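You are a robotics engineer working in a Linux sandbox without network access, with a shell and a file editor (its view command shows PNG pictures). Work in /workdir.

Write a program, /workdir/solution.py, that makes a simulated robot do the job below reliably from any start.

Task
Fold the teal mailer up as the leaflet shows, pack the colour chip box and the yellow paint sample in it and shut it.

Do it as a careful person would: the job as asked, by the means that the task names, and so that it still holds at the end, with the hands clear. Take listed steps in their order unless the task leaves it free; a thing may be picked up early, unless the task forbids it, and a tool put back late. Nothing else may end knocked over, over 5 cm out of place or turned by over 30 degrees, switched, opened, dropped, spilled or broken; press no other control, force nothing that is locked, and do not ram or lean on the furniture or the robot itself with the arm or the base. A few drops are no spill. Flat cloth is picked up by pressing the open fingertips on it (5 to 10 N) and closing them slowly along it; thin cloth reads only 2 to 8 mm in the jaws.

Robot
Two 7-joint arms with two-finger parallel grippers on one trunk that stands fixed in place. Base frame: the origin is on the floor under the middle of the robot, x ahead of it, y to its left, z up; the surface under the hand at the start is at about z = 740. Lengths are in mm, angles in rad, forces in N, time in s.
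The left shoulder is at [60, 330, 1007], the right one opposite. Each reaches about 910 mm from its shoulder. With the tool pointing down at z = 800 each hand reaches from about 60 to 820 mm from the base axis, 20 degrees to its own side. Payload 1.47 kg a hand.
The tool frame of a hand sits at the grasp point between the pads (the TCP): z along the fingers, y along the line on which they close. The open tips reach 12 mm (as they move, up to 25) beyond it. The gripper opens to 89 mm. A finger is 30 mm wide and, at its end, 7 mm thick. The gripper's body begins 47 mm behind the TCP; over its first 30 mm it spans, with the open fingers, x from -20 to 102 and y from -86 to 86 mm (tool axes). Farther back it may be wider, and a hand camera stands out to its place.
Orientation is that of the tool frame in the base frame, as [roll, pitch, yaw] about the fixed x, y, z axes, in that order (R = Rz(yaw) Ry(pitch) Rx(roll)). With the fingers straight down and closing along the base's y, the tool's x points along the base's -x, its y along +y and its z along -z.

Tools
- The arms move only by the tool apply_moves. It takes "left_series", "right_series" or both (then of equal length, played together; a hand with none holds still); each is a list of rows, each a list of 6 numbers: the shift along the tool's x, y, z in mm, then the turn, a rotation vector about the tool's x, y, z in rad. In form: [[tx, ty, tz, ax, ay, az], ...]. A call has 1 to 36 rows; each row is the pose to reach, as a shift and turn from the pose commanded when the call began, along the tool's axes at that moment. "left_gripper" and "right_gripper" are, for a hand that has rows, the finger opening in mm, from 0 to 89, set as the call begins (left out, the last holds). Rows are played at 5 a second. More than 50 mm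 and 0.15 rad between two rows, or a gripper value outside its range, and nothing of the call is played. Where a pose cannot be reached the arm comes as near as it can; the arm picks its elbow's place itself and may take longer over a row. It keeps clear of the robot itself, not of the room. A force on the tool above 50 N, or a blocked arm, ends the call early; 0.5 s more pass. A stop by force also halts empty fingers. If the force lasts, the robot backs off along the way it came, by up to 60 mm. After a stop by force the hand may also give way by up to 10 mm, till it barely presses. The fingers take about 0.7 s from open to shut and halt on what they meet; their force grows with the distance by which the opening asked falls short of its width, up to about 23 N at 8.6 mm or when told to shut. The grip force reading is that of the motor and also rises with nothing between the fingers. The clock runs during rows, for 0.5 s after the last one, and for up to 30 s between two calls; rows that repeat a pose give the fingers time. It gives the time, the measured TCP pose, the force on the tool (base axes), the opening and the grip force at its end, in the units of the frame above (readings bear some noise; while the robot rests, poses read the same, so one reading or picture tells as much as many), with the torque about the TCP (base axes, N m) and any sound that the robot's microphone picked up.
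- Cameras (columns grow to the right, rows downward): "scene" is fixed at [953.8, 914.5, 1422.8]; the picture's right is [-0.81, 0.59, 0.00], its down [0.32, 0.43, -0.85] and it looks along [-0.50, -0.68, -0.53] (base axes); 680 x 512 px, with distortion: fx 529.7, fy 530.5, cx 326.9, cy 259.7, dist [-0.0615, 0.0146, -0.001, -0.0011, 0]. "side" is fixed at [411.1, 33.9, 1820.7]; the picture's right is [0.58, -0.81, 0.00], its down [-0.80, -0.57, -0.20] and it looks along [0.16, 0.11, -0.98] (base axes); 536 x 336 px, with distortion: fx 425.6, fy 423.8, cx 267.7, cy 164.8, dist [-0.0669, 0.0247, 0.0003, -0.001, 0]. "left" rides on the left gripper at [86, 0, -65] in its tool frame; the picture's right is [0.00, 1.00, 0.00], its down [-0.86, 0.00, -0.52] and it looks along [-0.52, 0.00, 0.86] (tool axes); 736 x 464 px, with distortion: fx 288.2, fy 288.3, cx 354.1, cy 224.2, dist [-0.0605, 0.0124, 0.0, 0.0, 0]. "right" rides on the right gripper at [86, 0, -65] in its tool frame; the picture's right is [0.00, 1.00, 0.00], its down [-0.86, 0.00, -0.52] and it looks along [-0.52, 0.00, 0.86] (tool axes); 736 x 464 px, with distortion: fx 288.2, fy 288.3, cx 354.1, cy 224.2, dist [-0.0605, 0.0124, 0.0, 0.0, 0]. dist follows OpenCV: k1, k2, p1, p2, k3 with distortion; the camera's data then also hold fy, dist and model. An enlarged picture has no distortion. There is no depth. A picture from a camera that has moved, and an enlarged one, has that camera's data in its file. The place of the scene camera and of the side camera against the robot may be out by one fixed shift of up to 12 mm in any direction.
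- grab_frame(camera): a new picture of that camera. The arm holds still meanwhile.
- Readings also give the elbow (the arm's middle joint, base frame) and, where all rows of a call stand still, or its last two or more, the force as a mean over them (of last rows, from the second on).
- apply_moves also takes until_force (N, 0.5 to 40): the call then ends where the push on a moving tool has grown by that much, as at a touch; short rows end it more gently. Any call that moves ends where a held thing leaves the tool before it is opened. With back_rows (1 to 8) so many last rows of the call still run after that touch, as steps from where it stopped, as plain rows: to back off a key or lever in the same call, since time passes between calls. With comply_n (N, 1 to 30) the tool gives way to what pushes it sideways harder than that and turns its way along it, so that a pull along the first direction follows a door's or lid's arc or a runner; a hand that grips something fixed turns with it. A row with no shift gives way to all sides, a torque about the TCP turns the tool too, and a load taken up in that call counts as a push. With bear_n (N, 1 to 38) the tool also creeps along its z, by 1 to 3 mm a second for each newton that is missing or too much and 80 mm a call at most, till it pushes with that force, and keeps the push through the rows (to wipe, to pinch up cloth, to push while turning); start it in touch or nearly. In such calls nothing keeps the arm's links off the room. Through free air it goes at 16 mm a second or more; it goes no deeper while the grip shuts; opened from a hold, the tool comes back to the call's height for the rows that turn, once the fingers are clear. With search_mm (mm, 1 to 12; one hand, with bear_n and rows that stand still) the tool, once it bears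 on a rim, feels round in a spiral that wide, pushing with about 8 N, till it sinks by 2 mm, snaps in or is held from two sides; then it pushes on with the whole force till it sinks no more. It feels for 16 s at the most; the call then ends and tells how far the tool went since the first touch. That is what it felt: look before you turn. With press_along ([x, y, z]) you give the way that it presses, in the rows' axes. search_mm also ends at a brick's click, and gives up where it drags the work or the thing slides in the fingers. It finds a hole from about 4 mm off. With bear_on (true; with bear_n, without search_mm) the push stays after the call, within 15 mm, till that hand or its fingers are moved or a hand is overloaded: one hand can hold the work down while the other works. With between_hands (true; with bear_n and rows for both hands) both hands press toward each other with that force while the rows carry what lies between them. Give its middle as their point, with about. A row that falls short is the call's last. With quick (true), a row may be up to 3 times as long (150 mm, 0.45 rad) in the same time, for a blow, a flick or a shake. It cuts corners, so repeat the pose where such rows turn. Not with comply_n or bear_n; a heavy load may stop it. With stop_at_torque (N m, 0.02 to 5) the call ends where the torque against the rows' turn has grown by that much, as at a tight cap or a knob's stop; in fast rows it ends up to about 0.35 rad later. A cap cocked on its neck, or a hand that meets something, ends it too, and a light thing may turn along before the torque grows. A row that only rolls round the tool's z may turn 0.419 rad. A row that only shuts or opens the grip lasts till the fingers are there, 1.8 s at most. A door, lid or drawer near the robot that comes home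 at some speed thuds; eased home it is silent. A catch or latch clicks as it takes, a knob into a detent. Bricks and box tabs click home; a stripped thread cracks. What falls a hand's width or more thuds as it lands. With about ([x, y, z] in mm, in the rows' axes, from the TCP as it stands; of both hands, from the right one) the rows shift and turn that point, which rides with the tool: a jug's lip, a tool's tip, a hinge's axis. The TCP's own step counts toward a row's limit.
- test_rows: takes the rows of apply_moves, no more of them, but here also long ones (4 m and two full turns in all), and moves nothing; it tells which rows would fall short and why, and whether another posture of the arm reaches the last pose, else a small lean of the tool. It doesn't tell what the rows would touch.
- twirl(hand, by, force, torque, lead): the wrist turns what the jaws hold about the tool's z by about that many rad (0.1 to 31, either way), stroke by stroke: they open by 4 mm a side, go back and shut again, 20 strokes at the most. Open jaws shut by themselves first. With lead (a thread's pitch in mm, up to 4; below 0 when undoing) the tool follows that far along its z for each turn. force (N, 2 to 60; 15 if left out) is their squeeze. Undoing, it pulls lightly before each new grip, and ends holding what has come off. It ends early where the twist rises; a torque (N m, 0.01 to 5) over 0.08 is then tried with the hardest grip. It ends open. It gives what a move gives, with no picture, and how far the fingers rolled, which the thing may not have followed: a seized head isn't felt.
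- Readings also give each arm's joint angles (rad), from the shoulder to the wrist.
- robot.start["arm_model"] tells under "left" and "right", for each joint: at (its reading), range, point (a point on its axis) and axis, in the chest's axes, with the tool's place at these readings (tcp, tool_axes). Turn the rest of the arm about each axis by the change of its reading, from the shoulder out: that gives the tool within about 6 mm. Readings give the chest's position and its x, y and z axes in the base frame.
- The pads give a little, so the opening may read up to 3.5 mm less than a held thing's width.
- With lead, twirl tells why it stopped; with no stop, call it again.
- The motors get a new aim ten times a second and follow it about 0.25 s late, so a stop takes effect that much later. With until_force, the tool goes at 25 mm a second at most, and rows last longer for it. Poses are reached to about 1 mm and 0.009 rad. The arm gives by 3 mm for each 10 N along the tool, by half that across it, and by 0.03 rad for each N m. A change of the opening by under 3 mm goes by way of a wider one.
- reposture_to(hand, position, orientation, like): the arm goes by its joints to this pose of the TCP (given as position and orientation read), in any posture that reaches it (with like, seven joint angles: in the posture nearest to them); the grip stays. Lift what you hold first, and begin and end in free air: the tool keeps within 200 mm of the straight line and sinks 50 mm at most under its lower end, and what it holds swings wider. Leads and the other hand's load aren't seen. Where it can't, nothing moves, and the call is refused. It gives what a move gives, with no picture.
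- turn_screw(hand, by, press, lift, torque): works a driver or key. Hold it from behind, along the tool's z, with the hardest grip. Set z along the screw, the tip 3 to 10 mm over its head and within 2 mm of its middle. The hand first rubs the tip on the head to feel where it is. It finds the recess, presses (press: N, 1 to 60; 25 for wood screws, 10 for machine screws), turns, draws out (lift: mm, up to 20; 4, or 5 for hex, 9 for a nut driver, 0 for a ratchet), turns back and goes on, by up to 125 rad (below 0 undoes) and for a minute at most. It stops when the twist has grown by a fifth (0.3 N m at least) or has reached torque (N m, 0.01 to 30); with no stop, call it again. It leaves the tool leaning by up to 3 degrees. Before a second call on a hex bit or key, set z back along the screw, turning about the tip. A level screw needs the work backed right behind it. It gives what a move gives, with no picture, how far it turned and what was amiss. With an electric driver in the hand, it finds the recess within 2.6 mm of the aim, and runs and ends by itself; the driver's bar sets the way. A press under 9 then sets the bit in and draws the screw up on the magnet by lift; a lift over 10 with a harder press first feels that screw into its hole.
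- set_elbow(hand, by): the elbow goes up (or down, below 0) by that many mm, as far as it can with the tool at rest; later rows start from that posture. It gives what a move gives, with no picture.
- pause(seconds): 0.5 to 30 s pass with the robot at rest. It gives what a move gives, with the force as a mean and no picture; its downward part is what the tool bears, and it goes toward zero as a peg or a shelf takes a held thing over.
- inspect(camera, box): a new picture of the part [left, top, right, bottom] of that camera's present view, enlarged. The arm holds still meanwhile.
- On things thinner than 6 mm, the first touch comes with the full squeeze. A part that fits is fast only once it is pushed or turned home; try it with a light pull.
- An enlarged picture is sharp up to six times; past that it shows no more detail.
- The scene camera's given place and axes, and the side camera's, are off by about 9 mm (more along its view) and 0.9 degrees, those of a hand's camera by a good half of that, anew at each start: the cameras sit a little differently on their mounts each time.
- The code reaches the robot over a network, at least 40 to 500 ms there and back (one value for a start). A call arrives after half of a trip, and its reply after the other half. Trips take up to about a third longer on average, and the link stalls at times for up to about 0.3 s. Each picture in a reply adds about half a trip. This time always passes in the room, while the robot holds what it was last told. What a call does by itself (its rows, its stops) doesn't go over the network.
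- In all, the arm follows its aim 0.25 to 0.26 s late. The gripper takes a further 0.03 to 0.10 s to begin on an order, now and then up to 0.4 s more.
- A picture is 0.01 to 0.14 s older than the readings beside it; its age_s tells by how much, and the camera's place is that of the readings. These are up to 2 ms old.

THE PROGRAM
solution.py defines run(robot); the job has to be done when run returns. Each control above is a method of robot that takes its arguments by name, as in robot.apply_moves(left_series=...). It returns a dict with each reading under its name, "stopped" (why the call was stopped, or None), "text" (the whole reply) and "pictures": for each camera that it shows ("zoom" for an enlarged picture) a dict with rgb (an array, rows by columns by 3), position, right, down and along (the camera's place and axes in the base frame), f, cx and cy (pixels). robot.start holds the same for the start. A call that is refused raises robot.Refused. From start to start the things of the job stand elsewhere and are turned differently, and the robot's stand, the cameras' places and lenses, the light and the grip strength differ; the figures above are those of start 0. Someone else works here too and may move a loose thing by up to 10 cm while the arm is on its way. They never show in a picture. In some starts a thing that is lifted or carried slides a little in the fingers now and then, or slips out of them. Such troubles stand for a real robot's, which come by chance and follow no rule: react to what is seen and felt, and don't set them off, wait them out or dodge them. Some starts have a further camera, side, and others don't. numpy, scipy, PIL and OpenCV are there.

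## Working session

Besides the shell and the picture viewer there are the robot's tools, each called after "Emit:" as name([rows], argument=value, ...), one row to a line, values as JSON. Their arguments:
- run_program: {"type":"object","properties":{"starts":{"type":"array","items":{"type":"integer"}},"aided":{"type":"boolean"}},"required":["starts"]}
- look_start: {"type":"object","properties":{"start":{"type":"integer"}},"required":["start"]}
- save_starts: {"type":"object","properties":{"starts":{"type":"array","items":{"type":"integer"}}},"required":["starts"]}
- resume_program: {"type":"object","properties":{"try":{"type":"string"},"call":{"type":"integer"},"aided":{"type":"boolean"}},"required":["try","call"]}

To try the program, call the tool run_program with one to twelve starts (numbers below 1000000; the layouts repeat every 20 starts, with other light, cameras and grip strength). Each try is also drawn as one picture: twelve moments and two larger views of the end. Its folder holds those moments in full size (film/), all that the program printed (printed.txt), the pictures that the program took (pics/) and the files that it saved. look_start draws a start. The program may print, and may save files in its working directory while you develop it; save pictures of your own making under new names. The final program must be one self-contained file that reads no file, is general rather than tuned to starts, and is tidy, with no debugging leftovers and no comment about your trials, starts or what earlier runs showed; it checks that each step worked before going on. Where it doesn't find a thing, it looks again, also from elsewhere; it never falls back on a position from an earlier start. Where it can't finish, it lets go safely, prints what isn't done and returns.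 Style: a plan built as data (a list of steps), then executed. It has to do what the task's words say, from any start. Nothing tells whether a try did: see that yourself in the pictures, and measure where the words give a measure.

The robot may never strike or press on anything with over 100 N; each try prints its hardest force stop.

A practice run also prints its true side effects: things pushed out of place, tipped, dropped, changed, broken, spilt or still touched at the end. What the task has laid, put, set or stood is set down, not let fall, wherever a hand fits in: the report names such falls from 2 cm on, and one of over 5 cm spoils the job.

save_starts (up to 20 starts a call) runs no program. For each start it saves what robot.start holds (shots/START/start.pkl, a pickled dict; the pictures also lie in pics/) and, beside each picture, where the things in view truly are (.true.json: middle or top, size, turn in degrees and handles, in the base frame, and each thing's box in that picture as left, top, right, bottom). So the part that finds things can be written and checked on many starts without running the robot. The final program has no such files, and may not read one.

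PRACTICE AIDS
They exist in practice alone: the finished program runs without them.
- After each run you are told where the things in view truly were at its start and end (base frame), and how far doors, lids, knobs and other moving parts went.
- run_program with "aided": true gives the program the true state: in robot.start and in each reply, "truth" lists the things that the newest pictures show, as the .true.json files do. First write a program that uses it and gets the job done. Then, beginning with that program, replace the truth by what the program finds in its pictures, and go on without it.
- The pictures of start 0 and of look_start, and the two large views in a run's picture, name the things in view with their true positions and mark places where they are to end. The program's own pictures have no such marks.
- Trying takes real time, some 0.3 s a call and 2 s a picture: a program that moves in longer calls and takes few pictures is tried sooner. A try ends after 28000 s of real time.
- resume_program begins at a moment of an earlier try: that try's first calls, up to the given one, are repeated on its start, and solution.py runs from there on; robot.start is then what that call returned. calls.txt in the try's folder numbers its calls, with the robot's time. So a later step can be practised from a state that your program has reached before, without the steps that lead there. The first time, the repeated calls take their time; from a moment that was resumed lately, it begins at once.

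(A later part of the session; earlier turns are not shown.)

```bash
cd /workdir; cat dev/f/10_base.py dev/f/20_arms.py
```

```text
"""Folds the teal mailer, packs the two colour samples in it and shuts it.

The job is the list PLAN at the end of this file. Each step has an action and a check. An action
begins and ends with both hands standing by, from where their cameras measure the mailer's place
and the angles of its creases; the check reads these, and the action is repeated if it fails.

Lengths are in mm, forces in N, angles in degrees. Poses are 4 x 4 matrices in the base frame.
The mailer's frame lies on the table under the middle of its floor: Y points to the lid, X along
the front wall. A "side" is +1 for the left hand and the mailer's +X end, -1 for the others.
"""
import re
from collections import defaultdict, namedtuple
from contextlib import suppress
from functools import partial

import cv2
import numpy as np
from scipy.ndimage import map_coordinates
from scipy.spatial import ConvexHull
from scipy.spatial.transform import Rotation

LEFT, RIGHT = 1, -1
SIDES = (LEFT, RIGHT)
HAND = {LEFT: "left", RIGHT: "right"}
SHOULDER = {side: np.array([60.0, side * 330.0, 1007.0]) for side in SIDES}
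DOWN = (0, 0, -1)
TABLE_Z = 740.0


class Trouble(Exception):
    """An action cannot go on as planned."""


def require(condition, message):
    if not condition:
        raise Trouble(message)


# ------------------------------------------------------------------------------------ geometry

def vec(*values):
    return np.array(values, float)


def unit(v):
    return np.asarray(v, float) / np.linalg.norm(v)


def cos_sin(angle):
    return np.cos(np.radians(angle)), np.sin(np.radians(angle))


def heading(v):
    return np.degrees(np.arctan2(v[1], v[0]))


def wrapped(angle, period=360):
    return (angle + period / 2) % period - period / 2


def pose(rotation, position):
    matrix = np.eye(4)
    matrix[:3, :3], matrix[:3, 3] = rotation, position
    return matrix


def inverse(p):
    return pose(p[:3, :3].T, -p[:3, :3].T @ p[:3, 3])


def transform(p, points):
    return np.asarray(points, float) @ p[:3, :3].T + p[:3, 3]


def turned(axis, angle, about=(0, 0, 0)):
    """The motion that turns by an angle round an axis through a point."""
    rotation = Rotation.from_rotvec(np.asarray(axis, float) * np.radians(angle)).as_matrix()
    return pose(rotation, about - rotation @ about)


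def shifted(p, by):
    return pose(p[:3, :3], p[:3, 3] + by)


def raised(p, by):
    return shifted(p, (0, 0, by))


def backed(p, by):
    """A tool pose drawn back along its fingers."""
    return shifted(p, -by * p[:3, 2])


def lying(x, y, yaw, z=TABLE_Z):
    return shifted(turned((0, 0, 1), yaw), (x, y, z))


def yaw_of(p):
    return heading(p[:3, 0])


def axes(z, x):
    """The rotation with this z axis whose x axis is nearest to the given one."""
    z = unit(z)
    x = unit(np.asarray(x, float) - z * np.dot(x, z))
    return np.c_[x, np.cross(z, x), z]


def turn_between(a, b):
    return Rotation.from_matrix(a[:3, :3].T @ b[:3, :3]).as_rotvec()


def gap(a, b):
    """Distance and angle (in rad) between two poses."""
    return np.linalg.norm(a[:3, 3] - b[:3, 3]), np.linalg.norm(turn_between(a, b))


def blend(a, b, share):
    rotation = a[:3, :3] @ Rotation.from_rotvec(turn_between(a, b) * share).as_matrix()
    return pose(rotation, a[:3, 3] + (b[:3, 3] - a[:3, 3]) * share)


# ---------------------------------------------------------------------------------------- arms

PAD = 15.0          # half the width of a finger pad
WRIST = 270.0       # distance of the wrist behind the TCP
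REACH = 700.0       # how far from its shoulder, seen from above, a wrist works well
MAX_ROWS = 36


def finger_length(width):
    """How far the finger ends lie beyond the TCP at this opening."""
    return np.sqrt(55.0 ** 2 - (max(width, 0) / 2 - 9) ** 2) - 30


def tool_pose(tip, along, camera, width=0, offset=(0, 0)):
    """The pose that puts the finger ends (or a point beside them, in tool x and y) at a place."""
    rotation = axes(along, camera)
    return pose(rotation, tip - rotation @ vec(*offset, finger_length(width)))


def to_wrist(side, tool):
    return (transform(tool, (0, 0, -WRIST)) - SHOULDER[side])[:2]


def stretch(side, tool):
    return np.linalg.norm(to_wrist(side, tool))


def lifted(side, tool, height):
    """A tool pose raised to a height, and drawn toward the shoulder if the arm needs that."""
    if tool[2, 3] >= height:
        return tool
    tool = raised(tool, height - tool[2, 3])
    above_shoulder = transform(tool, (0, 0, -WRIST))[2] - SHOULDER[side][2]
    excess = max(0, stretch(side, tool) - np.sqrt(REACH ** 2 - above_shoulder ** 2))
    return shifted(tool, (*-excess * unit(to_wrist(side, tool)), 0))


def tilt_and_spin(side, tool, roll=0):
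    """Splits an orientation into a tilt from straight down and the heading of the camera.

    The heading is counted from the arm's own direction and the last joint's roll, so that a
    change from one heading to another never takes that joint past its end.
    """
    along = tool[:3, 2]
    axis = np.cross(DOWN, along)
    size = np.linalg.norm(axis)
    tilt = axis * np.arctan2(size, -along[2]) / max(size, 1e-9)
    expected = heading(to_wrist(side, tool)) - np.degrees(roll)
    camera = heading(Rotation.from_rotvec(-tilt).apply(tool[:3, 0]))
    return tilt, expected + wrapped(camera - expected)


def flight(side, start, roll, goal, height):
    """Waypoints that rise to a height, swing the hand round and come down on the goal."""
    a, b = lifted(side, start, height), lifted(side, goal, height)
    (tilt_a, spin_a), (tilt_b, spin_b) = tilt_and_spin(side, a, roll / 2), tilt_and_spin(side, b)
    turn = np.radians(abs(spin_b - spin_a)) + np.linalg.norm(tilt_b - tilt_a)
    count = int(max(turn / 0.135, gap(a, b)[0] / 44)) + 1
    way = [a]
    for share in np.arange(1, count + 1) / count:
        upright = axes(DOWN, (*cos_sin(spin_a + (spin_b - spin_a) * share), 0))
        tilt = Rotation.from_rotvec(tilt_a + (tilt_b - tilt_a) * share).as_matrix()
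        way.append(pose(tilt @ upright, a[:3, 3] + (b[:3, 3] - a[:3, 3]) * share))
    return way + [goal]


def in_rows(ways, step, turn):
    """Cuts the hands' waypoints into equally many rows, none longer than a step or a turn."""
    legs = max(2, *(len(way) for way in ways.values()))
    ways = {side: way + way[-1:] * (legs - len(way)) for side, way in ways.items()}
    rows = {side: [] for side in ways}
    for leg in range(1, legs):
        gaps = np.array([gap(way[leg - 1], way[leg]) for way in ways.values()])
        count = max(1, int(np.ceil((gaps / (step, turn)).max() - 1e-6)))
        for side, way in ways.items():
            rows[side] += [blend(way[leg - 1], way[leg], (k + 1) / count) for k in range(count)]
    return rows


class Arms:
    """Moves the hands through poses given in the base frame and keeps the latest readings."""

    def __init__(self, robot):
        self.robot = robot
        self.reading = None
        self.at = {}                # measured tool poses
        self.holding = set()        # the hands that have something between their fingers
        self.clicks = 0
        self.note(robot.start)
        self.aim = dict(self.at)    # commanded tool poses

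    def note(self, reply):
        self.clicks += bool(re.search(r"heard.*click", reply.get("text", "")))
        if "left_position" in reply:
            self.reading = reply
            for side, hand in HAND.items():
                rotation = Rotation.from_euler("xyz", reply[hand + "_orientation"]).as_matrix()
                self.at[side] = pose(rotation, reply[hand + "_position"])
        return reply

    def call(self, control, **arguments):
        try:
            return self.note(getattr(self.robot, control)(**arguments))
        except self.robot.Refused as refusal:
            raise Trouble(f"{control} was refused: {refusal}") from refusal

    def width(self, side):
        return self.reading[HAND[side] + "_gripper_width"]

    def joints(self, side):
        return self.reading[HAND[side] + "_joint angles"]

    def roll(self, side):
        """The last joint's angle; the left arm is a mirror image of the right one."""
        return -side * self.joints(side)[6]

    def force(self, side):
        return np.array(self.reading.get(HAND[side] + "_mean force", self.reading[HAND[side] + "_force"]))

    def tip(self, side, offset=(0, 0)):
        return transform(self.at[side], (*offset, finger_length(self.width(side))))

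    def move(self, ways, grips=None, step=45, turn=0.14, dwell=0, **options):
        """Takes the hands through their waypoints together; tells whether a touch ended it."""
        grips = grips or {}
        ways = {side: [self.aim[side]] + list(ways.get(side, [])) for side in {*ways, *grips}}
        rows = {side: way + way[-1:] * dwell for side, way in in_rows(ways, step, turn).items()}
        openings = {HAND[side] + "_gripper": float(width) for side, width in grips.items()}
        while any(rows.values()):
            series = {HAND[side] + "_series": [self.row(side, p) for p in way[:MAX_ROWS]]
                      for side, way in rows.items()}
            reply = self.call("apply_moves", **series, **openings, **options)
            stopped = reply["stopped"] or ("out of reach" if "out of reach" in reply["text"] else None)
            if not stopped:
                self.aim.update({side: way[:MAX_ROWS][-1] for side, way in rows.items()})
                rows, openings = {side: way[MAX_ROWS:] for side, way in rows.items()}, {}
                continue
            self.aim.update({side: self.at[side] for side in rows})
            if "left the tool" not in stopped:
                require("until_force" in options and reply["stopped"], stopped)
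                return True
            require(self.holding.isdisjoint(rows), "it slipped out of the fingers")
            # The fingers only came off the card that they pressed on: play the remaining rows.
            played = int(re.search(r"\d+|$", stopped).group() or 1)
            rows = in_rows({side: [self.aim[side]] + (way[played:] or way[-1:])
                            for side, way in rows.items()}, step, turn)
        return False

    def row(self, side, goal):
        change = inverse(self.aim[side]) @ goal
        return [*change[:3, 3].tolist(), *turn_between(np.eye(4), change).tolist()]

    def go(self, side, *way, grip=None, **options):
        return self.move({side: way}, None if grip is None else {side: grip}, **options)

    def take(self, side, what, width, *way):
        """Shuts the fingers on something of a known width."""
        self.go(side, *way, grip=0, dwell=4)
        self.holding.add(side)
        self.feel(side, what, width)

    def feel(self, side, what, width):
        require(abs(self.width(side) - width) < 1.7 + width / 12, f"the {what} is not square between the fingers")

    def let_go(self, side, width):
        self.holding.discard(side)
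        self.go(side, grip=min(width, 89), dwell=2)

    def fly(self, goals, grips=None, height=0):
        """Goes through free air to the goals, with the elbows up and so away from the walls."""
        ways = {side: flight(side, self.aim[side], self.roll(side), goal, height)
                for side, goal in goals.items()}
        while any(ways.values()):
            self.move({side: way[:9] for side, way in ways.items() if way}, grips, step=49, turn=0.149)
            for side in [side for side in ways if ways[side]]:
                self.raise_elbow(side)
                self.correct_aim(side)
            ways, grips = {side: way[9:] for side, way in ways.items()}, None

    def correct_aim(self, side):
        """Rows are relative, so errors add up; a small one may be mere play in the joints."""
        small = np.less(gap(self.aim[side], self.at[side]), (4, 0.02)).all()
        self.aim[side] = blend(self.aim[side], self.at[side], 0.35 if small else 1)

    def fly_to(self, side, goal, grip=None, height=0):
        self.fly({side: goal}, None if grip is None else {side: grip}, height)

    def reposture(self, side, goal):
        """Goes by the joints to a goal high in the air, into the posture with the elbow on top."""
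        outward = np.radians(heading(to_wrist(side, goal)))
        roll = outward - np.radians(tilt_and_spin(side, goal)[1])
        reply = self.call("reposture_to", hand=HAND[side], position=goal[:3, 3].tolist(),
                          orientation=Rotation.from_matrix(goal[:3, :3]).as_euler("xyz").tolist(),
                          like=[float(-side * outward), 0.2, 0.0, 2.0, 0.0, 1.0, float(-side * roll)])
        self.aim[side] = self.at[side]
        require(not reply["stopped"], reply["stopped"])

    def raise_elbow(self, side):
        outward = unit(to_wrist(side, self.at[side]))
        elbow = self.reading[HAND[side] + "_elbow"] - SHOULDER[side]
        if abs(outward[0] * elbow[1] - outward[1] * elbow[0]) > 70:
            self.call("set_elbow", hand=HAND[side], by=150)

    def touch(self, side, goal, force=2.0):
        """Creeps toward the goal; tells whether the hand met something on the way."""
        return self.go(side, goal, step=2, until_force=force)

    def hold_down(self, side, goal, force):
        """Touches what lies at the goal and keeps pressing on it until the hand is moved."""
        require(self.touch(side, raised(goal, -6)), "there is nothing under the holding hand")
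        # A pressing arm drifts away from its shoulder, so it presses a little toward it.
        along = vec(*-0.45 * unit((goal[:3, 3] - SHOULDER[side])[:2]), -1)
        press = self.aim[side][:3, :3].T @ unit(along)
        self.go(side, dwell=5, bear_n=force, bear_on=True, press_along=press.tolist())
        self.aim[side] = self.at[side]
```

```bash
cd /workdir; cat dev/f/30_model.py dev/f/50_job.py dev/f/70_plan.py
```

```text
# ------------------------------------------------------------------------- the mailer and goods

BOARD = 3.0         # thickness of the card
WALL_Y = 51.5       # creases of the front and back wall
SIDE_X = 83.0       # creases of the side walls
FRONT_WALL = 57.8   # from its crease to its edge
HEIGHT = 58.5       # of a wall, from crease to crease
LID = 99.0          # length of the lid, from its hinge to the tuck flap
MIDDLE = vec(0, 40, 0)      # centre of the smallest circle round the flat blank

EARS = ("front ear", "back ear")
SIDE_WALL = ("outer wall", "wall top", "inner wall")

Panel = namedtuple("Panel", "parent hinge axis outline")


def mirrored(half):
    return half + [(-x, y) for x, y in reversed(half)]


def named(part, side):
    return f"{HAND[side]} {part}"


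def blank_panels():
    """The panels of the flat blank; each folds up about its hinge by a positive angle."""
    notch = [(10.5 * c, -109.3 + 10.5 * s) for c, s in map(cos_sin, (0, 30, 60, 85))]
    corner = [(47 + 20 * c, 241.5 + 20 * s) for c, s in map(cos_sin, (0, 22, 45, 68, 90))]
    wing = [(71.7, 112), (80, 115), (89, 119.5), (98, 126), (107, 135.5), (121.3, 155.5), (121.3, 185), (71.7, 202)]
    ear = [(79.7, 54.5), (123, 54.5), (126, 57.5), (126, 92), (102.5, 106), (79.7, 107)]
    panels = {
        "floor": Panel(None, (0, 0), (1, 0), mirrored([(83, -51.5), (83, 51.5)])),
        "front wall": Panel("floor", (0, -51.5), (-1, 0), mirrored([(79.7, -51.5), (79.7, -109.3)] + notch)),
        "back wall": Panel("floor", (0, 51.5), (1, 0), mirrored([(79.7, 51.5), (79.7, 110)])),
        "lid": Panel("back wall", (0, 110), (1, 0), mirrored([(71.7, 110), (71.7, 209)])),
        "tuck flap": Panel("lid", (0, 209), (1, 0), mirrored([(67, 209)] + corner)),
    }
    for side in SIDES:
        for part, parent, outline in (
                ("front ear", "front wall", [(x, -y) for x, y in ear]),
                ("back ear", "back wall", ear),
                ("outer wall", "floor", [(83, -52.5), (141.5, -52.5), (141.5, 52.5), (83, 52.5)]),
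                ("wall top", named("outer wall", side), [(141.5, -48), (148.5, -48), (148.5, 48), (141.5, 48)]),
                ("inner wall", named("wall top", side), [(148.5, -48), (205, -45), (205, 45), (148.5, 48)]),
                ("wing", "lid", wing)):
            outline = [(side * x, y) for x, y in outline]
            panels[named(part, side)] = Panel(parent, (outline[0][0], 0), (0, -side), outline)
    return panels


PANELS = blank_panels()
CREASES = list(PANELS)[1:]     # each is named after the panel that it carries


def panel_poses(angles):
    """Where each panel is in the mailer's frame when the creases stand at these angles."""
    poses = {}
    for name, panel in PANELS.items():
        fold = turned((*panel.axis, 0), angles[name], vec(*panel.hinge, BOARD / 2))
        poses[name] = poses[panel.parent] @ fold if panel.parent else fold
    return poses


def distance_from_blank(point):
    """How far a point of the mailer's frame lies outside the flat blank."""
    where = (float(point[0]), float(point[1]))
    return min(-cv2.pointPolygonTest(np.float32(panel.outline), where, True) for panel in PANELS.values())


# It is gripped at the height grip_z and set down in the mailer at set_x.
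Good = namedtuple("Good", "name colour length width height grip_z set_x")
SAMPLE = Good("yellow paint sample", "yellow", 76, 40, 20, 5.5, 20)
CHIP_BOX = Good("colour chip box", "blue", 70, 45, 17, 8.0, -22)
GOODS = (SAMPLE, CHIP_BOX)


# -------------------------------------------------------------------------------------- the job

# The mailer is folded with its lid toward the robot, where the lid reaches over the table's edge.
WORKPLACE = lying(540, 40, 90)
TURNING_PLACE = vec(470, 40)
OVERHEAD = {side: pose(axes((0, -0.2 * side, -1), (0, side, 0)), (560, 40 + 180 * side, 980)) for side in SIDES}


class Job:
    """What is known of the mailer and the goods, and tool poses relative to the mailer."""

    def __init__(self, robot):
        self.arms = Arms(robot)
        self.eyes = Eyes(self.arms, robot.start["pictures"])
        self.mailer = None                          # its pose
        self.angles = dict.fromkeys(PANELS, 0.0)    # of its creases
        self.goods = dict.fromkeys(GOODS)           # their poses, where known

    def local(self, point):
        return transform(inverse(self.mailer), point)

    def tool(self, tip, along, camera, width=0, offset=(0, 0)):
        return self.mailer @ tool_pose(tip, along, camera, width, offset)

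    def sidelong(self, side, x, y, z, lean, width=0, offset=(0, 0)):
        """The hand comes from its own end of the mailer, with the camera toward the front."""
        c, s = cos_sin(lean)
        return self.tool((side * x, y, z), (-side * s, 0, -c), (0, -1, 0), width, offset)

    def moved(self, tool, motion):
        """A tool pose after a motion given in the mailer's frame."""
        return self.mailer @ motion @ inverse(self.mailer) @ tool

    def is_rolled(self, side):
        """A side wall stays upright only once its tab has caught."""
        return self.angles[named("outer wall", side)] > 80

    def is_packed(self, good):
        place = self.goods[good]
        return (place is not None and all(map(self.is_rolled, SIDES))
                and (np.abs(self.local(place[:3, 3])[:2]) < (70, 42)).all())

    def stand_by(self, *sides, height=0):
        """Takes hands to where they are clear of the mailer and their cameras see it."""
        ahead = 0 if self.mailer is None else np.clip(transform(self.mailer, MIDDLE)[0] - 560, 0, 60)
        place = shifted(WORKPLACE, (ahead, 0, 0))
        goals = {side: place @ tool_pose((side * 190, -20, 150), (-side, 0.35, -1), (0, -1, 0)) for side in sides}
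        for side in sides:
            if self.arms.joints(side)[5] < 0:
                self.unwind(side)
        self.arms.fly(goals, dict.fromkeys(sides, 0), height)

    def unwind(self, side):
        """Brings an arm into its usual posture, high beside the work."""
        with suppress(Trouble):
            self.arms.go(side, lifted(side, self.arms.aim[side], 1020))
        self.arms.reposture(side, pose(axes(DOWN, (1, 0, 0)), (480, 40 + side * 280, 1040)))

    def survey(self, creases):
        """Measures the mailer and looks for the goods; the named creases may have changed much."""
        views = [self.eyes.look(side) for side in SIDES]
        try:
            self.mailer, self.angles = self.eyes.measure_mailer(views, self.mailer, self.angles, creases)
        except Trouble:
            self.arms.fly(OVERHEAD, height=980)
            views += [self.eyes.look(side) for side in SIDES]
            self.stand_by(*SIDES, height=980)
            self.mailer, self.angles = self.eyes.measure_mailer(views, self.mailer, self.angles, CREASES)
        for side in filter(self.is_rolled, SIDES):
            self.angles.update({named(part, side): 90 for part in (*EARS, *SIDE_WALL)})
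        self.spot_goods(views + self.eyes.fixed_views())

    def spot_goods(self, views):
        for good, believed in self.goods.items():
            seen = self.eyes.find_good(good, views, self.mailer if believed is None else believed)
            self.goods[good] = believed if seen is None else seen

    def confirm(self, side):
        """Checks with one hand's camera that the mailer is where the hands take it to be."""
        seen, share = self.eyes.track_mailer([self.eyes.look(side)], self.mailer, self.angles)
        require(share > 0.15 and np.less(gap(seen, self.mailer), (12, 0.12)).all(), "the mailer has moved")

    def put_aside(self, side):
        """Sets a good that is still in the hand down on the table, beside the mailer."""
        arms = self.arms
        x, y, z = self.local(arms.tip(side))
        if abs(x) < 150 and abs(y) < 100 and all(map(self.is_rolled, SIDES)):
            above = raised(arms.aim[side], 90 - z)
            arms.go(side, above, shifted(above, self.mailer[:3, :3] @ (side * 190 - x, -10 - y, 0)), step=20)
        arms.touch(side, raised(arms.aim[side], TABLE_Z - arms.tip(side)[2]), 3)

    def clear_hands(self):
        """Lets go of whatever is held and takes the hands out of the way."""
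        arms = self.arms
        for side in SIDES:
            with suppress(Trouble):
                if side in arms.holding and arms.width(side) > 12:
                    self.put_aside(side)
        for side in SIDES:
            with suppress(Trouble):
                arms.let_go(side, arms.width(side) + 12 * (side in arms.holding))
                if arms.tip(side)[2] < TABLE_Z + 230:
                    above = raised(arms.aim[side], 12)
                    arms.go(side, above, backed(above, 60), step=20)
        for side in sorted(SIDES, key=lambda hand: -arms.tip(hand)[2]):
            try:
                self.stand_by(side, height=1000)
            except Trouble:
                self.unwind(side)
                self.stand_by(side, height=1000)


# ------------------------------------------------------------------------------------- the plan

# An action is repeated until its check holds. "creases" are those that the action changes, and
# "needs" are the steps whose checks have to hold, or be made to hold again, before each try.
Step = namedtuple("Step", "goal action check creases needs", defaults=((), ()))
TRIES = 4


def crease_step(goal, action, least, creases, needs=()):
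    return Step(goal, action, lambda job: all(job.angles[crease] >= least for crease in creases), creases, needs)


FIND = Step("find the mailer and the goods", look_around, lambda job: job.eyes.calibrated)
MAKE_ROOM = Step("move the goods out of the way", make_room, lambda job: not goods_in_the_way(job))
BRING_NEAR = Step("bring the front wall within reach", push_nearer, lambda job: not push_needed(job.mailer))
FRONT = crease_step("fold up the front wall", fold_front_wall, 74, ["front wall"], [MAKE_ROOM, BRING_NEAR])
PLACE = Step("slide the mailer to the workplace", slide_to_workplace, at_workplace)
BACK = crease_step("fold up the back wall", fold_back_wall, 76, ["back wall"], [MAKE_ROOM, PLACE])
EAR_STEPS = {side: crease_step(f"fold in the {HAND[side]} ears", partial(fold_ears, side=side), 72,
                               [named(ear, side) for ear in EARS], [MAKE_ROOM]) for side in SIDES}
SIDE_STEPS = {side: Step(f"roll in the {HAND[side]} side wall", partial(roll_side_wall, side=side),
                         partial(Job.is_rolled, side=side), [named(part, side) for part in SIDE_WALL],
                         [MAKE_ROOM, EAR_STEPS[side]]) for side in SIDES}
PACK_SAMPLE = Step(f"pack the {SAMPLE.name}", partial(pack, good=SAMPLE), partial(Job.is_packed, good=SAMPLE),
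                   (), [PLACE])
PUSH_ASIDE = Step("make room beside it", push_sample_aside, sample_is_aside, (), [PACK_SAMPLE])
PACK_CHIP_BOX = Step(f"pack the {CHIP_BOX.name}", partial(pack, good=CHIP_BOX),
                     partial(Job.is_packed, good=CHIP_BOX), (), [PLACE, PUSH_ASIDE])
WING_STEPS = [crease_step(f"fold the lid's {HAND[side]} wing", partial(fold_wing, side=side), 81,
                          [named("wing", side)], [PLACE]) for side in SIDES]
TUCK = crease_step("fold the tuck flap", fold_tuck, 40, ["tuck flap"], [PLACE])
REOPEN = Step("stand the lid up again", reopen_lid, lambda job: not 25 < lid_opening(job) < 65, ["lid", "tuck flap"])
SHUT = Step("shut the lid", shut_lid, lambda job: lid_opening(job) < 9, ["lid", "tuck flap"],
            [REOPEN, PLACE, *WING_STEPS, TUCK])

PLAN = [FIND, MAKE_ROOM, BRING_NEAR, FRONT, BACK, EAR_STEPS[RIGHT], EAR_STEPS[LEFT], SIDE_STEPS[LEFT],
        SIDE_STEPS[RIGHT], PACK_SAMPLE, PUSH_ASIDE, PACK_CHIP_BOX, *WING_STEPS, TUCK, SHUT]


def take_stock(job, step):
    """Looks at the mailer and the goods after an action, and after a failed one at what it needs."""
    if job.eyes.calibrated:
        job.survey(step.creases)
        needed = [crease for need in step.needs for crease in need.creases]
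        if needed and not step.check(job):
            job.survey(needed)


def carry_out(job, step):
    """Tries a step until its check holds; tells whether it does."""
    for _ in range(TRIES):
        if step.check(job):
            return True
        if not all(carry_out(job, need) for need in step.needs):
            return False
        try:
            step.action(job)
        except Trouble as trouble:
            print(f"Trying to {step.goal}: {trouble}.")
            job.clear_hands()
        take_stock(job, step)
    return step.check(job)


def run(robot):
    job = Job(robot)
    for index, step in enumerate(PLAN):
        try:
            done = carry_out(job, step)
        except Trouble as trouble:
            print(f"Giving up: {trouble}.")
            done = False
        if not done:
            print("Not done: " + "; ".join(later.goal for later in PLAN[index:]) + ".")
            return
    print("The mailer is folded, packed and shut.")
```

```bash
cd /workdir; sed -n 1,340p dev/f/60_steps.py
```

```text
# ---------------------------------------------------------- finding the things and making room

def look_around(job):
    """Finds the flat blank, calibrates the hand cameras on it and finds the goods."""
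    eyes = job.eyes
    views = list(eyes.start_views)
    for side in sorted(SIDES, key=lambda hand: abs(job.arms.at[hand][1, 3] - 40)):
        job.arms.reposture(side, OVERHEAD[side])
    job.arms.move({}, dict.fromkeys(SIDES, 0), dwell=2)
    views += [eyes.look(side) for side in SIDES]
    job.mailer = eyes.find_blank(views)
    job.stand_by(*SIDES)
    views += [eyes.look(side) for side in SIDES]
    job.mailer = eyes.calibrate(views, job.mailer)
    job.spot_goods(views)
    for good in GOODS:
        search_for(job, good)


def search_for(job, good):
    """Looks from other places for a good that has been lost sight of."""
    for x, y in ((480, 330), (480, -300), (620, 250), (620, -220), (500, 40)):
        if job.goods[good] is not None:
            return
        side = LEFT if y > 0 else RIGHT
        job.arms.fly_to(side, pose(axes((0.3, 0, -1), (1, 0, 0)), (x, y, 1010)), 0, height=1000)
        job.spot_goods([job.eyes.look(side), *job.eyes.fixed_views()])
        job.stand_by(side, height=1000)
    require(job.goods[good] is not None, f"the {good.name} is nowhere to be seen")


def scooping(mailer, side, x, y, z, width=45):
    """The open hand astride the front wall, with the inner edge of its outer pad at (x, y, z)."""
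    c, s = cos_sin(6)
    return mailer @ tool_pose((x, y, z), (0, s, -c), (-side, 0, 0), width, (0, -side * width / 2))


def scoop_choice(mailer):
    """How far a hand must stretch to lift the front wall, which hand it is and where it lifts."""
    front = -mailer[:2, 1]
    sides = SIDES if front[0] > 0.8 else [LEFT if front[1] > 0 else RIGHT]
    return min((stretch(side, scooping(mailer, side, x, -114, 0)), side, x) for side in sides for x in (-28, 28))


def push_needed(mailer):
    """How far the blank has to be pushed by its front edge until that edge is within reach."""
    for distance in range(0, 200, 20):
        if scoop_choice(shifted(mailer, distance * mailer[:3, 1]))[0] <= REACH - 15 * (distance > 0):
            return distance
    raise Trouble("the front wall is out of reach")


def route_to_workplace(mailer):
    """Poses through which the blank slides, turning where its circle is clear of the leaflet."""
    yaws = np.linspace(yaw_of(mailer), yaw_of(mailer) + wrapped(90 - yaw_of(mailer)), 30)
    turning = [shifted(lying(*TURNING_PLACE, yaw), -turned((0, 0, 1), yaw)[:3, :3] @ MIDDLE) for yaw in yaws]
    return [mailer] + turning + [WORKPLACE]


def at_workplace(job):
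    return np.less(gap(job.mailer, WORKPLACE), (25, 0.2)).all()


def in_the_way(job, point):
    """Whether a good that lies here would be met by the sliding blank or by the working hands."""
    x, y, _ = transform(inverse(WORKPLACE), point)
    if (abs(x) < 300 and abs(y) < 170) or (abs(x) < 375 and abs(y + 8) < 65):
        return True
    if at_workplace(job) and job.angles["front wall"] > 45:
        return False
    pushed = shifted(job.mailer, push_needed(job.mailer) * job.mailer[:3, 1])
    route = in_rows({0: [job.mailer] + route_to_workplace(pushed)}, 25, 0.2)[0]
    fingers = transform(job.mailer, (0, -130, 0))
    return (np.linalg.norm((point - fingers)[:2]) < 115
            or min(distance_from_blank(transform(inverse(p), point)) for p in route) < 52)


def goods_in_the_way(job):
    return [good for good, place in job.goods.items() if place is None or in_the_way(job, place[:3, 3])]


def nearer_hand(place):
    return LEFT if place[1, 3] > WORKPLACE[1, 3] else RIGHT


def gripping(side, good, place, pitch):
    """The pose that takes a good across its width, the hand leaning toward its camera by pitch."""
    outward = place[:3, 3] - SHOULDER[side]
    camera = place[:3, 0] * np.sign(place[:3, 0] @ outward)
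    c, s = cos_sin(pitch)
    along = c * vec(*DOWN) - s * camera
    # For a far good the hand leans back toward the shoulder instead.
    excess = max(0, np.linalg.norm(outward[:2]) - REACH + 10)
    along[:2] += unit(outward[:2]) * min(excess / WRIST, 0.4)
    return tool_pose(raised(place, good.grip_z)[:3, 3], along, camera, good.width)


def pick_up(job, good, pitch):
    """Takes a good, looking at it anew on the way down; returns the hand that holds it."""
    arms, side = job.arms, nearer_hand(job.goods[good])
    for height in (100, 45, 45, 45):
        believed = job.goods[good]
        arms.fly_to(side, raised(gripping(side, good, believed, pitch), height), good.width + 28, 790 + height)
        job.goods[good] = job.eyes.find_good(good, [job.eyes.look(side)], believed)
        require(job.goods[good] is not None, f"the {good.name} is not where it was")
        if height < 100 and np.linalg.norm((job.goods[good] - believed)[:2, 3]) < 12:
            break
    grasp = gripping(side, good, job.goods[good], pitch)
    job.goods[good] = None
    arms.go(side, raised(grasp, good.height + 4))
    require(not arms.touch(side, grasp, 6), f"a finger came down on the {good.name}")
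    arms.take(side, good.name, good.width)
    return side


def set_down(job, side, good, goal, spare):
    """Lowers a good until it stands, opens the fingers by the spare width and draws them out."""
    arms = job.arms
    arms.go(side, raised(goal, 8), step=15, until_force=12)
    require(arms.touch(side, raised(goal, -6), 2), f"there is nothing under the {good.name}")
    # If it has come to stand on the other good, there is still room for the lid.
    require(arms.at[side][2, 3] < goal[2, 3] + 27, f"the {good.name} does not go down far enough")
    arms.let_go(side, good.width + spare)
    arms.go(side, raised(arms.aim[side], 40))


def park(job, good, taken):
    """Moves a good to the nearest place beside the work that is not taken."""
    side = nearer_hand(job.goods[good])
    others = [p[:3, 3] for other, p in job.goods.items() if other is not good and p is not None]
    start = job.goods[good][:3, 3]
    spots = [vec(x, 40 + side * y, TABLE_Z) for x in range(520, 671, 25) for y in range(320, 411, 15)]
    spots.sort(key=lambda spot: np.linalg.norm(spot - start) + abs(spot[0] - 560) / 2)
    margins = vec(15, 0, 0), vec(-15, 0, 0), vec(0, -side * 15, 0)
    spot = next((spot for spot in spots if all(np.linalg.norm(spot - other) > 110 for other in others)
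                 and not any(taken(spot + margin) for margin in margins)), None)
    require(spot is not None, f"there is no room for the {good.name}")
    side = pick_up(job, good, 0)
    place = lying(spot[0], spot[1], 0)
    goal = gripping(side, good, place, 0)
    passes_close = any(np.linalg.norm(other - p) < 100 for other in others
                       for p in np.linspace(job.arms.tip(side), spot, 10))
    lift = 30 if passes_close else 14
    job.arms.fly_to(side, raised(goal, lift), height=goal[2, 3] + lift)
    set_down(job, side, good, goal, 25)
    job.goods[good] = place
    job.stand_by(side, height=860)


def make_room(job):
    for good in GOODS:
        search_for(job, good)
    for good in goods_in_the_way(job):
        park(job, good, partial(in_the_way, job))


def push_nearer(job):
    """Pushes the blank toward the robot with both fingertips on its front edge."""
    arms, width = job.arms, 80
    c, s = cos_sin(24)

    def pushing(y, z):
        return job.tool((0, y, z), (0, -s, -c), (0, -1, 0), width, (-PAD, 0))

    side = min(SIDES, key=lambda hand: stretch(hand, pushing(-118, 0)))
    distance = push_needed(job.mailer)
    arms.fly_to(side, pushing(-118, 12), width, height=880)
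    require(arms.touch(side, pushing(-118, -4)), "there is no table beside the front edge")
    z = job.local(arms.tip(side, (-PAD, 0)))[2] - 1.2
    arms.go(side, pushing(-118, z), pushing(distance - 109, z), step=8)
    job.mailer = shifted(job.mailer, distance * job.mailer[:3, 1])
    arms.go(side, pushing(-116, z), pushing(-116, 60))
    job.stand_by(side, height=880)


# ---------------------------------------------------------------------- the front and back wall

def scoop_front_wall(job, side, x):
    """Presses the rubber pad on the card's edge and takes the edge along, which leaves the wall ajar."""
    arms, at = job.arms, partial(scooping, job.mailer, side, x)
    arms.go(side, at(-115, 7))
    require(arms.touch(side, at(-115, -5)), "there is no table beside the front edge")
    table = job.local(arms.tip(side, (0, -side * 22.5)))[2]
    require(table < 4, "the finger came down on something beside the front edge")
    # An arm that pushes toward its own shoulder gives way upward, so it aims that much lower.
    lower = 1.3 + 2.4 * max(0, -job.mailer[:2, 1] @ unit(to_wrist(side, at(-115, 0))))

    def on_arc(angle, squeeze):
        c, s = cos_sin(angle)
        radius = FRONT_WALL - squeeze * (1 - 0.4 * s)
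        return at(-WALL_Y - radius * c, table + radius * s - lower * c)

    # The pad has to push three times as hard as the crease resists, and the arm gives unevenly.
    squeeze = 6
    arms.go(side, on_arc(0, 0))
    stages = (0, 0, 0, 5, 5, 14, 26, 42, 60)
    for first, last in zip(stages, stages[1:]):
        arms.go(side, *(on_arc(angle, squeeze) for angle in np.linspace(first, last, 2 + (last - first) // 3)), dwell=2)
        c, s = cos_sin(last)
        push = job.mailer[:3, :3] @ (0, -c, s) @ arms.force(side)
        require(push > 2.5 or last == 0, "the pad slipped off the front edge")
        squeeze += np.clip(0.6 * (12 - push), -4, 4)
    arms.go(side, *(on_arc(angle, 4) for angle in (54, 46, 38, 32)), on_arc(28, 0), on_arc(28, -10), at(-114, 22))


def raise_front_wall(job, side, x):
    """One hand holds the floor down; the other gets a pad under the front wall and pinches it."""
    arms, at = job.arms, partial(scooping, job.mailer, side, x)
    lean = job.mailer[:2, :2].T @ (0, -side)
    lean = unit((lean[0], max(lean[1], 0.55)))
    holding = job.tool((x, 34, BOARD), (*-lean, -1), (*-lean, 1), offset=(-PAD, 0))
    ajar = job.angles["front wall"]
    y = -WALL_Y - FRONT_WALL * cos_sin(ajar)[0] - 6
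    arms.fly({-side: raised(holding, 110), side: at(y, 100)}, {-side: 0, side: 45}, height=865)
    arms.fly({-side: raised(holding, 12), side: at(y, 70)})
    arms.hold_down(-side, holding, 30)
    job.confirm(side)
    if ajar < 18:
        scoop_front_wall(job, side, x)
    arms.go(side, at(y, 10))

    def under(angle, lower, width=45):
        c, s = cos_sin(angle)
        return at(-WALL_Y - 56 * c, 56 * s - lower, width)

    arms.go(side, *(under(angle, 14) for angle in np.linspace(np.clip(ajar - 15, 25, 57), 57, 5)))
    arms.go(side, *(under(angle, lower, 20) for angle, lower in
                    ((57, 14), (57, 14), (66, 16), (75, 19), (84, 22), (90, 25))), grip=20)
    arms.take(side, "front wall", BOARD, pinching_front_wall(job, side, x, 90))
    arms.go(-side, backed(raised(arms.aim[-side], 15), 110))
    job.stand_by(-side, height=880)


def pinching_front_wall(job, side, x, angle):
    c, s = cos_sin(angle)
    return job.tool((x, -WALL_Y - 31 * c, BOARD / 2 + 31 * s), (0, c, -s), (-side, 0, 0))


def carry_mailer(job, side, route):
    """Slides the mailer over the table by the wall that the hand pinches."""
    grasp = inverse(job.mailer) @ job.arms.aim[side]
    for first in range(0, len(route), 8):
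        job.arms.go(side, *(p @ grasp for p in route[first:first + 8]), step=20, turn=0.11)
        job.mailer = route[first:first + 8][-1]
        job.arms.raise_elbow(side)


def fold_front_wall(job):
    """Raises the front wall, slides the blank to the workplace by it and creases it to stand."""
    arms = job.arms
    _, side, x = scoop_choice(job.mailer)
    raise_front_wall(job, side, x)
    carry_mailer(job, side, [WORKPLACE] if at_workplace(job) else route_to_workplace(job.mailer))
    job.angles["front wall"] = 90
    job.confirm(-side)
    pinching = partial(pinching_front_wall, job, side, x)
    for angles in np.linspace(94, 142, 12).reshape(3, 4):
        arms.go(side, *map(pinching, angles))
        arms.raise_elbow(side)
    for depth in (6, 12, 16, 19):
        arms.go(side, raised(pinching(142), -depth), step=3, dwell=2)
        if arms.force(side)[2] > 21:
            break
    arms.go(side, *map(pinching, np.linspace(142, 88, 9)), dwell=1)
    job.angles["front wall"] = 83
    arms.let_go(side, 30)
    arms.go(side, raised(arms.aim[side], 60))
    job.stand_by(side, height=900)


def fold_back_wall(job):
    """Lifts the lid by its overhanging end, lays it over and presses the back wall's crease."""
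    arms, side = job.arms, LEFT

    def behind(angle, along, lean, clearance=1.5, width=60):
        """The outer finger on the outside of the wall and lid, which stand at the angle."""
        c, s = cos_sin(angle)
        c_lean, s_lean = cos_sin(lean)
        tip = (side * 25, WALL_Y + along * c + clearance * s, BOARD / 2 + along * s - clearance * c)
        return job.tool(tip, (0, -s_lean, -c_lean), (-side, 0, 0), width, (0, side * width / 2))

    holding = job.tool((-side * 172, 0, BOARD), (side * 0.25, 0, -1), (-side, 0, 0), 60, (PAD, 0))
    arms.fly_to(-side, raised(holding, 12), 60, height=880)
    arms.hold_down(-side, holding, 28)
    job.confirm(side)
    first = np.clip(job.angles["back wall"] - 20, 0, 60)
    arms.fly_to(side, behind(first, 232, 30, -58), 60, height=900 + 2.5 * first)
    arms.go(side, behind(first, 232, 30, 21), behind(first, 196, 30, 21), step=15)
    arms.go(side, *(behind(angle, 196 - min(angle, 60) / 6, np.interp(angle, (0, 90, 135), (30, 22, 45)))
                    for angle in np.linspace(first, 135, 24)))
    arms.go(side, behind(135, 165, 52), behind(135, 135, 55, 6), step=15)
    arms.go(side, behind(135, 125, 50, 8, 0), grip=0, dwell=2)
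    root = behind(138, 50, 40, 7, 0)
    arms.go(side, behind(136, 70, 45, 8, 0), root, step=15)
    for depth in (12, 20, 26, 29):
        arms.go(side, shifted(root, job.mailer[:3, :3] @ (0, -0.3 * depth, -depth)), step=3, dwell=2)
        if arms.force(side)[2] > 29:
            break
    job.angles["back wall"] = 87
    arms.go(side, root, behind(125, 70, 50, 9, 0), behind(110, 90, 55, 9, 0), behind(90, 110, 55, 12, 0),
            behind(70, 130, 45, 30, 0), step=20)
    arms.go(side, behind(70, 150, 15, 45, 0), job.sidelong(side, 230, 130, 200, 10))
    arms.go(-side, raised(arms.aim[-side], 10), raised(arms.aim[-side], 80))
    job.stand_by(*SIDES, height=880)


# ------------------------------------------------------------------------ the ears and side walls

def pinching_corner(job, side, angle):
    """The hand takes the front wall near its own end, leaning out of the other hand's way."""
    c, s = cos_sin(angle)
    c_lean, s_lean = cos_sin(25)
    up_the_wall = vec(0, -c, s)
    tip = vec(side * 38, -WALL_Y, BOARD / 2) + 30 * up_the_wall
    return job.tool(tip, -(c_lean * up_the_wall + vec(side * s_lean, 0, 0)), (side, 0, 0))


def hold_front_wall(job, side):
    arms = job.arms
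    pinching = pinching_corner(job, side, np.clip(job.angles["front wall"], 80, 90))
    arms.fly_to(side, backed(pinching, 60), 40, height=880)
    require(not arms.go(side, pinching, until_force=6), "a finger came down on the front wall")
    arms.take(side, "front wall", BOARD)
    arms.go(side, pinching_corner(job, side, 90))
    job.angles["front wall"] = 90
    if np.greater(gap(job.mailer, WORKPLACE), (12, 0.07)).any():
        carry_mailer(job, side, [WORKPLACE])
    job.confirm(-side)


def release_front_wall(job, side):
    job.arms.let_go(side, 30)
    job.arms.go(side, backed(pinching_corner(job, side, 90), 70))


def sweep_flap(job, side, end, hinge, z, lean, over):
    """With shut fingers, folds an upright flap round its hinge to the over angle and lets it go.
```

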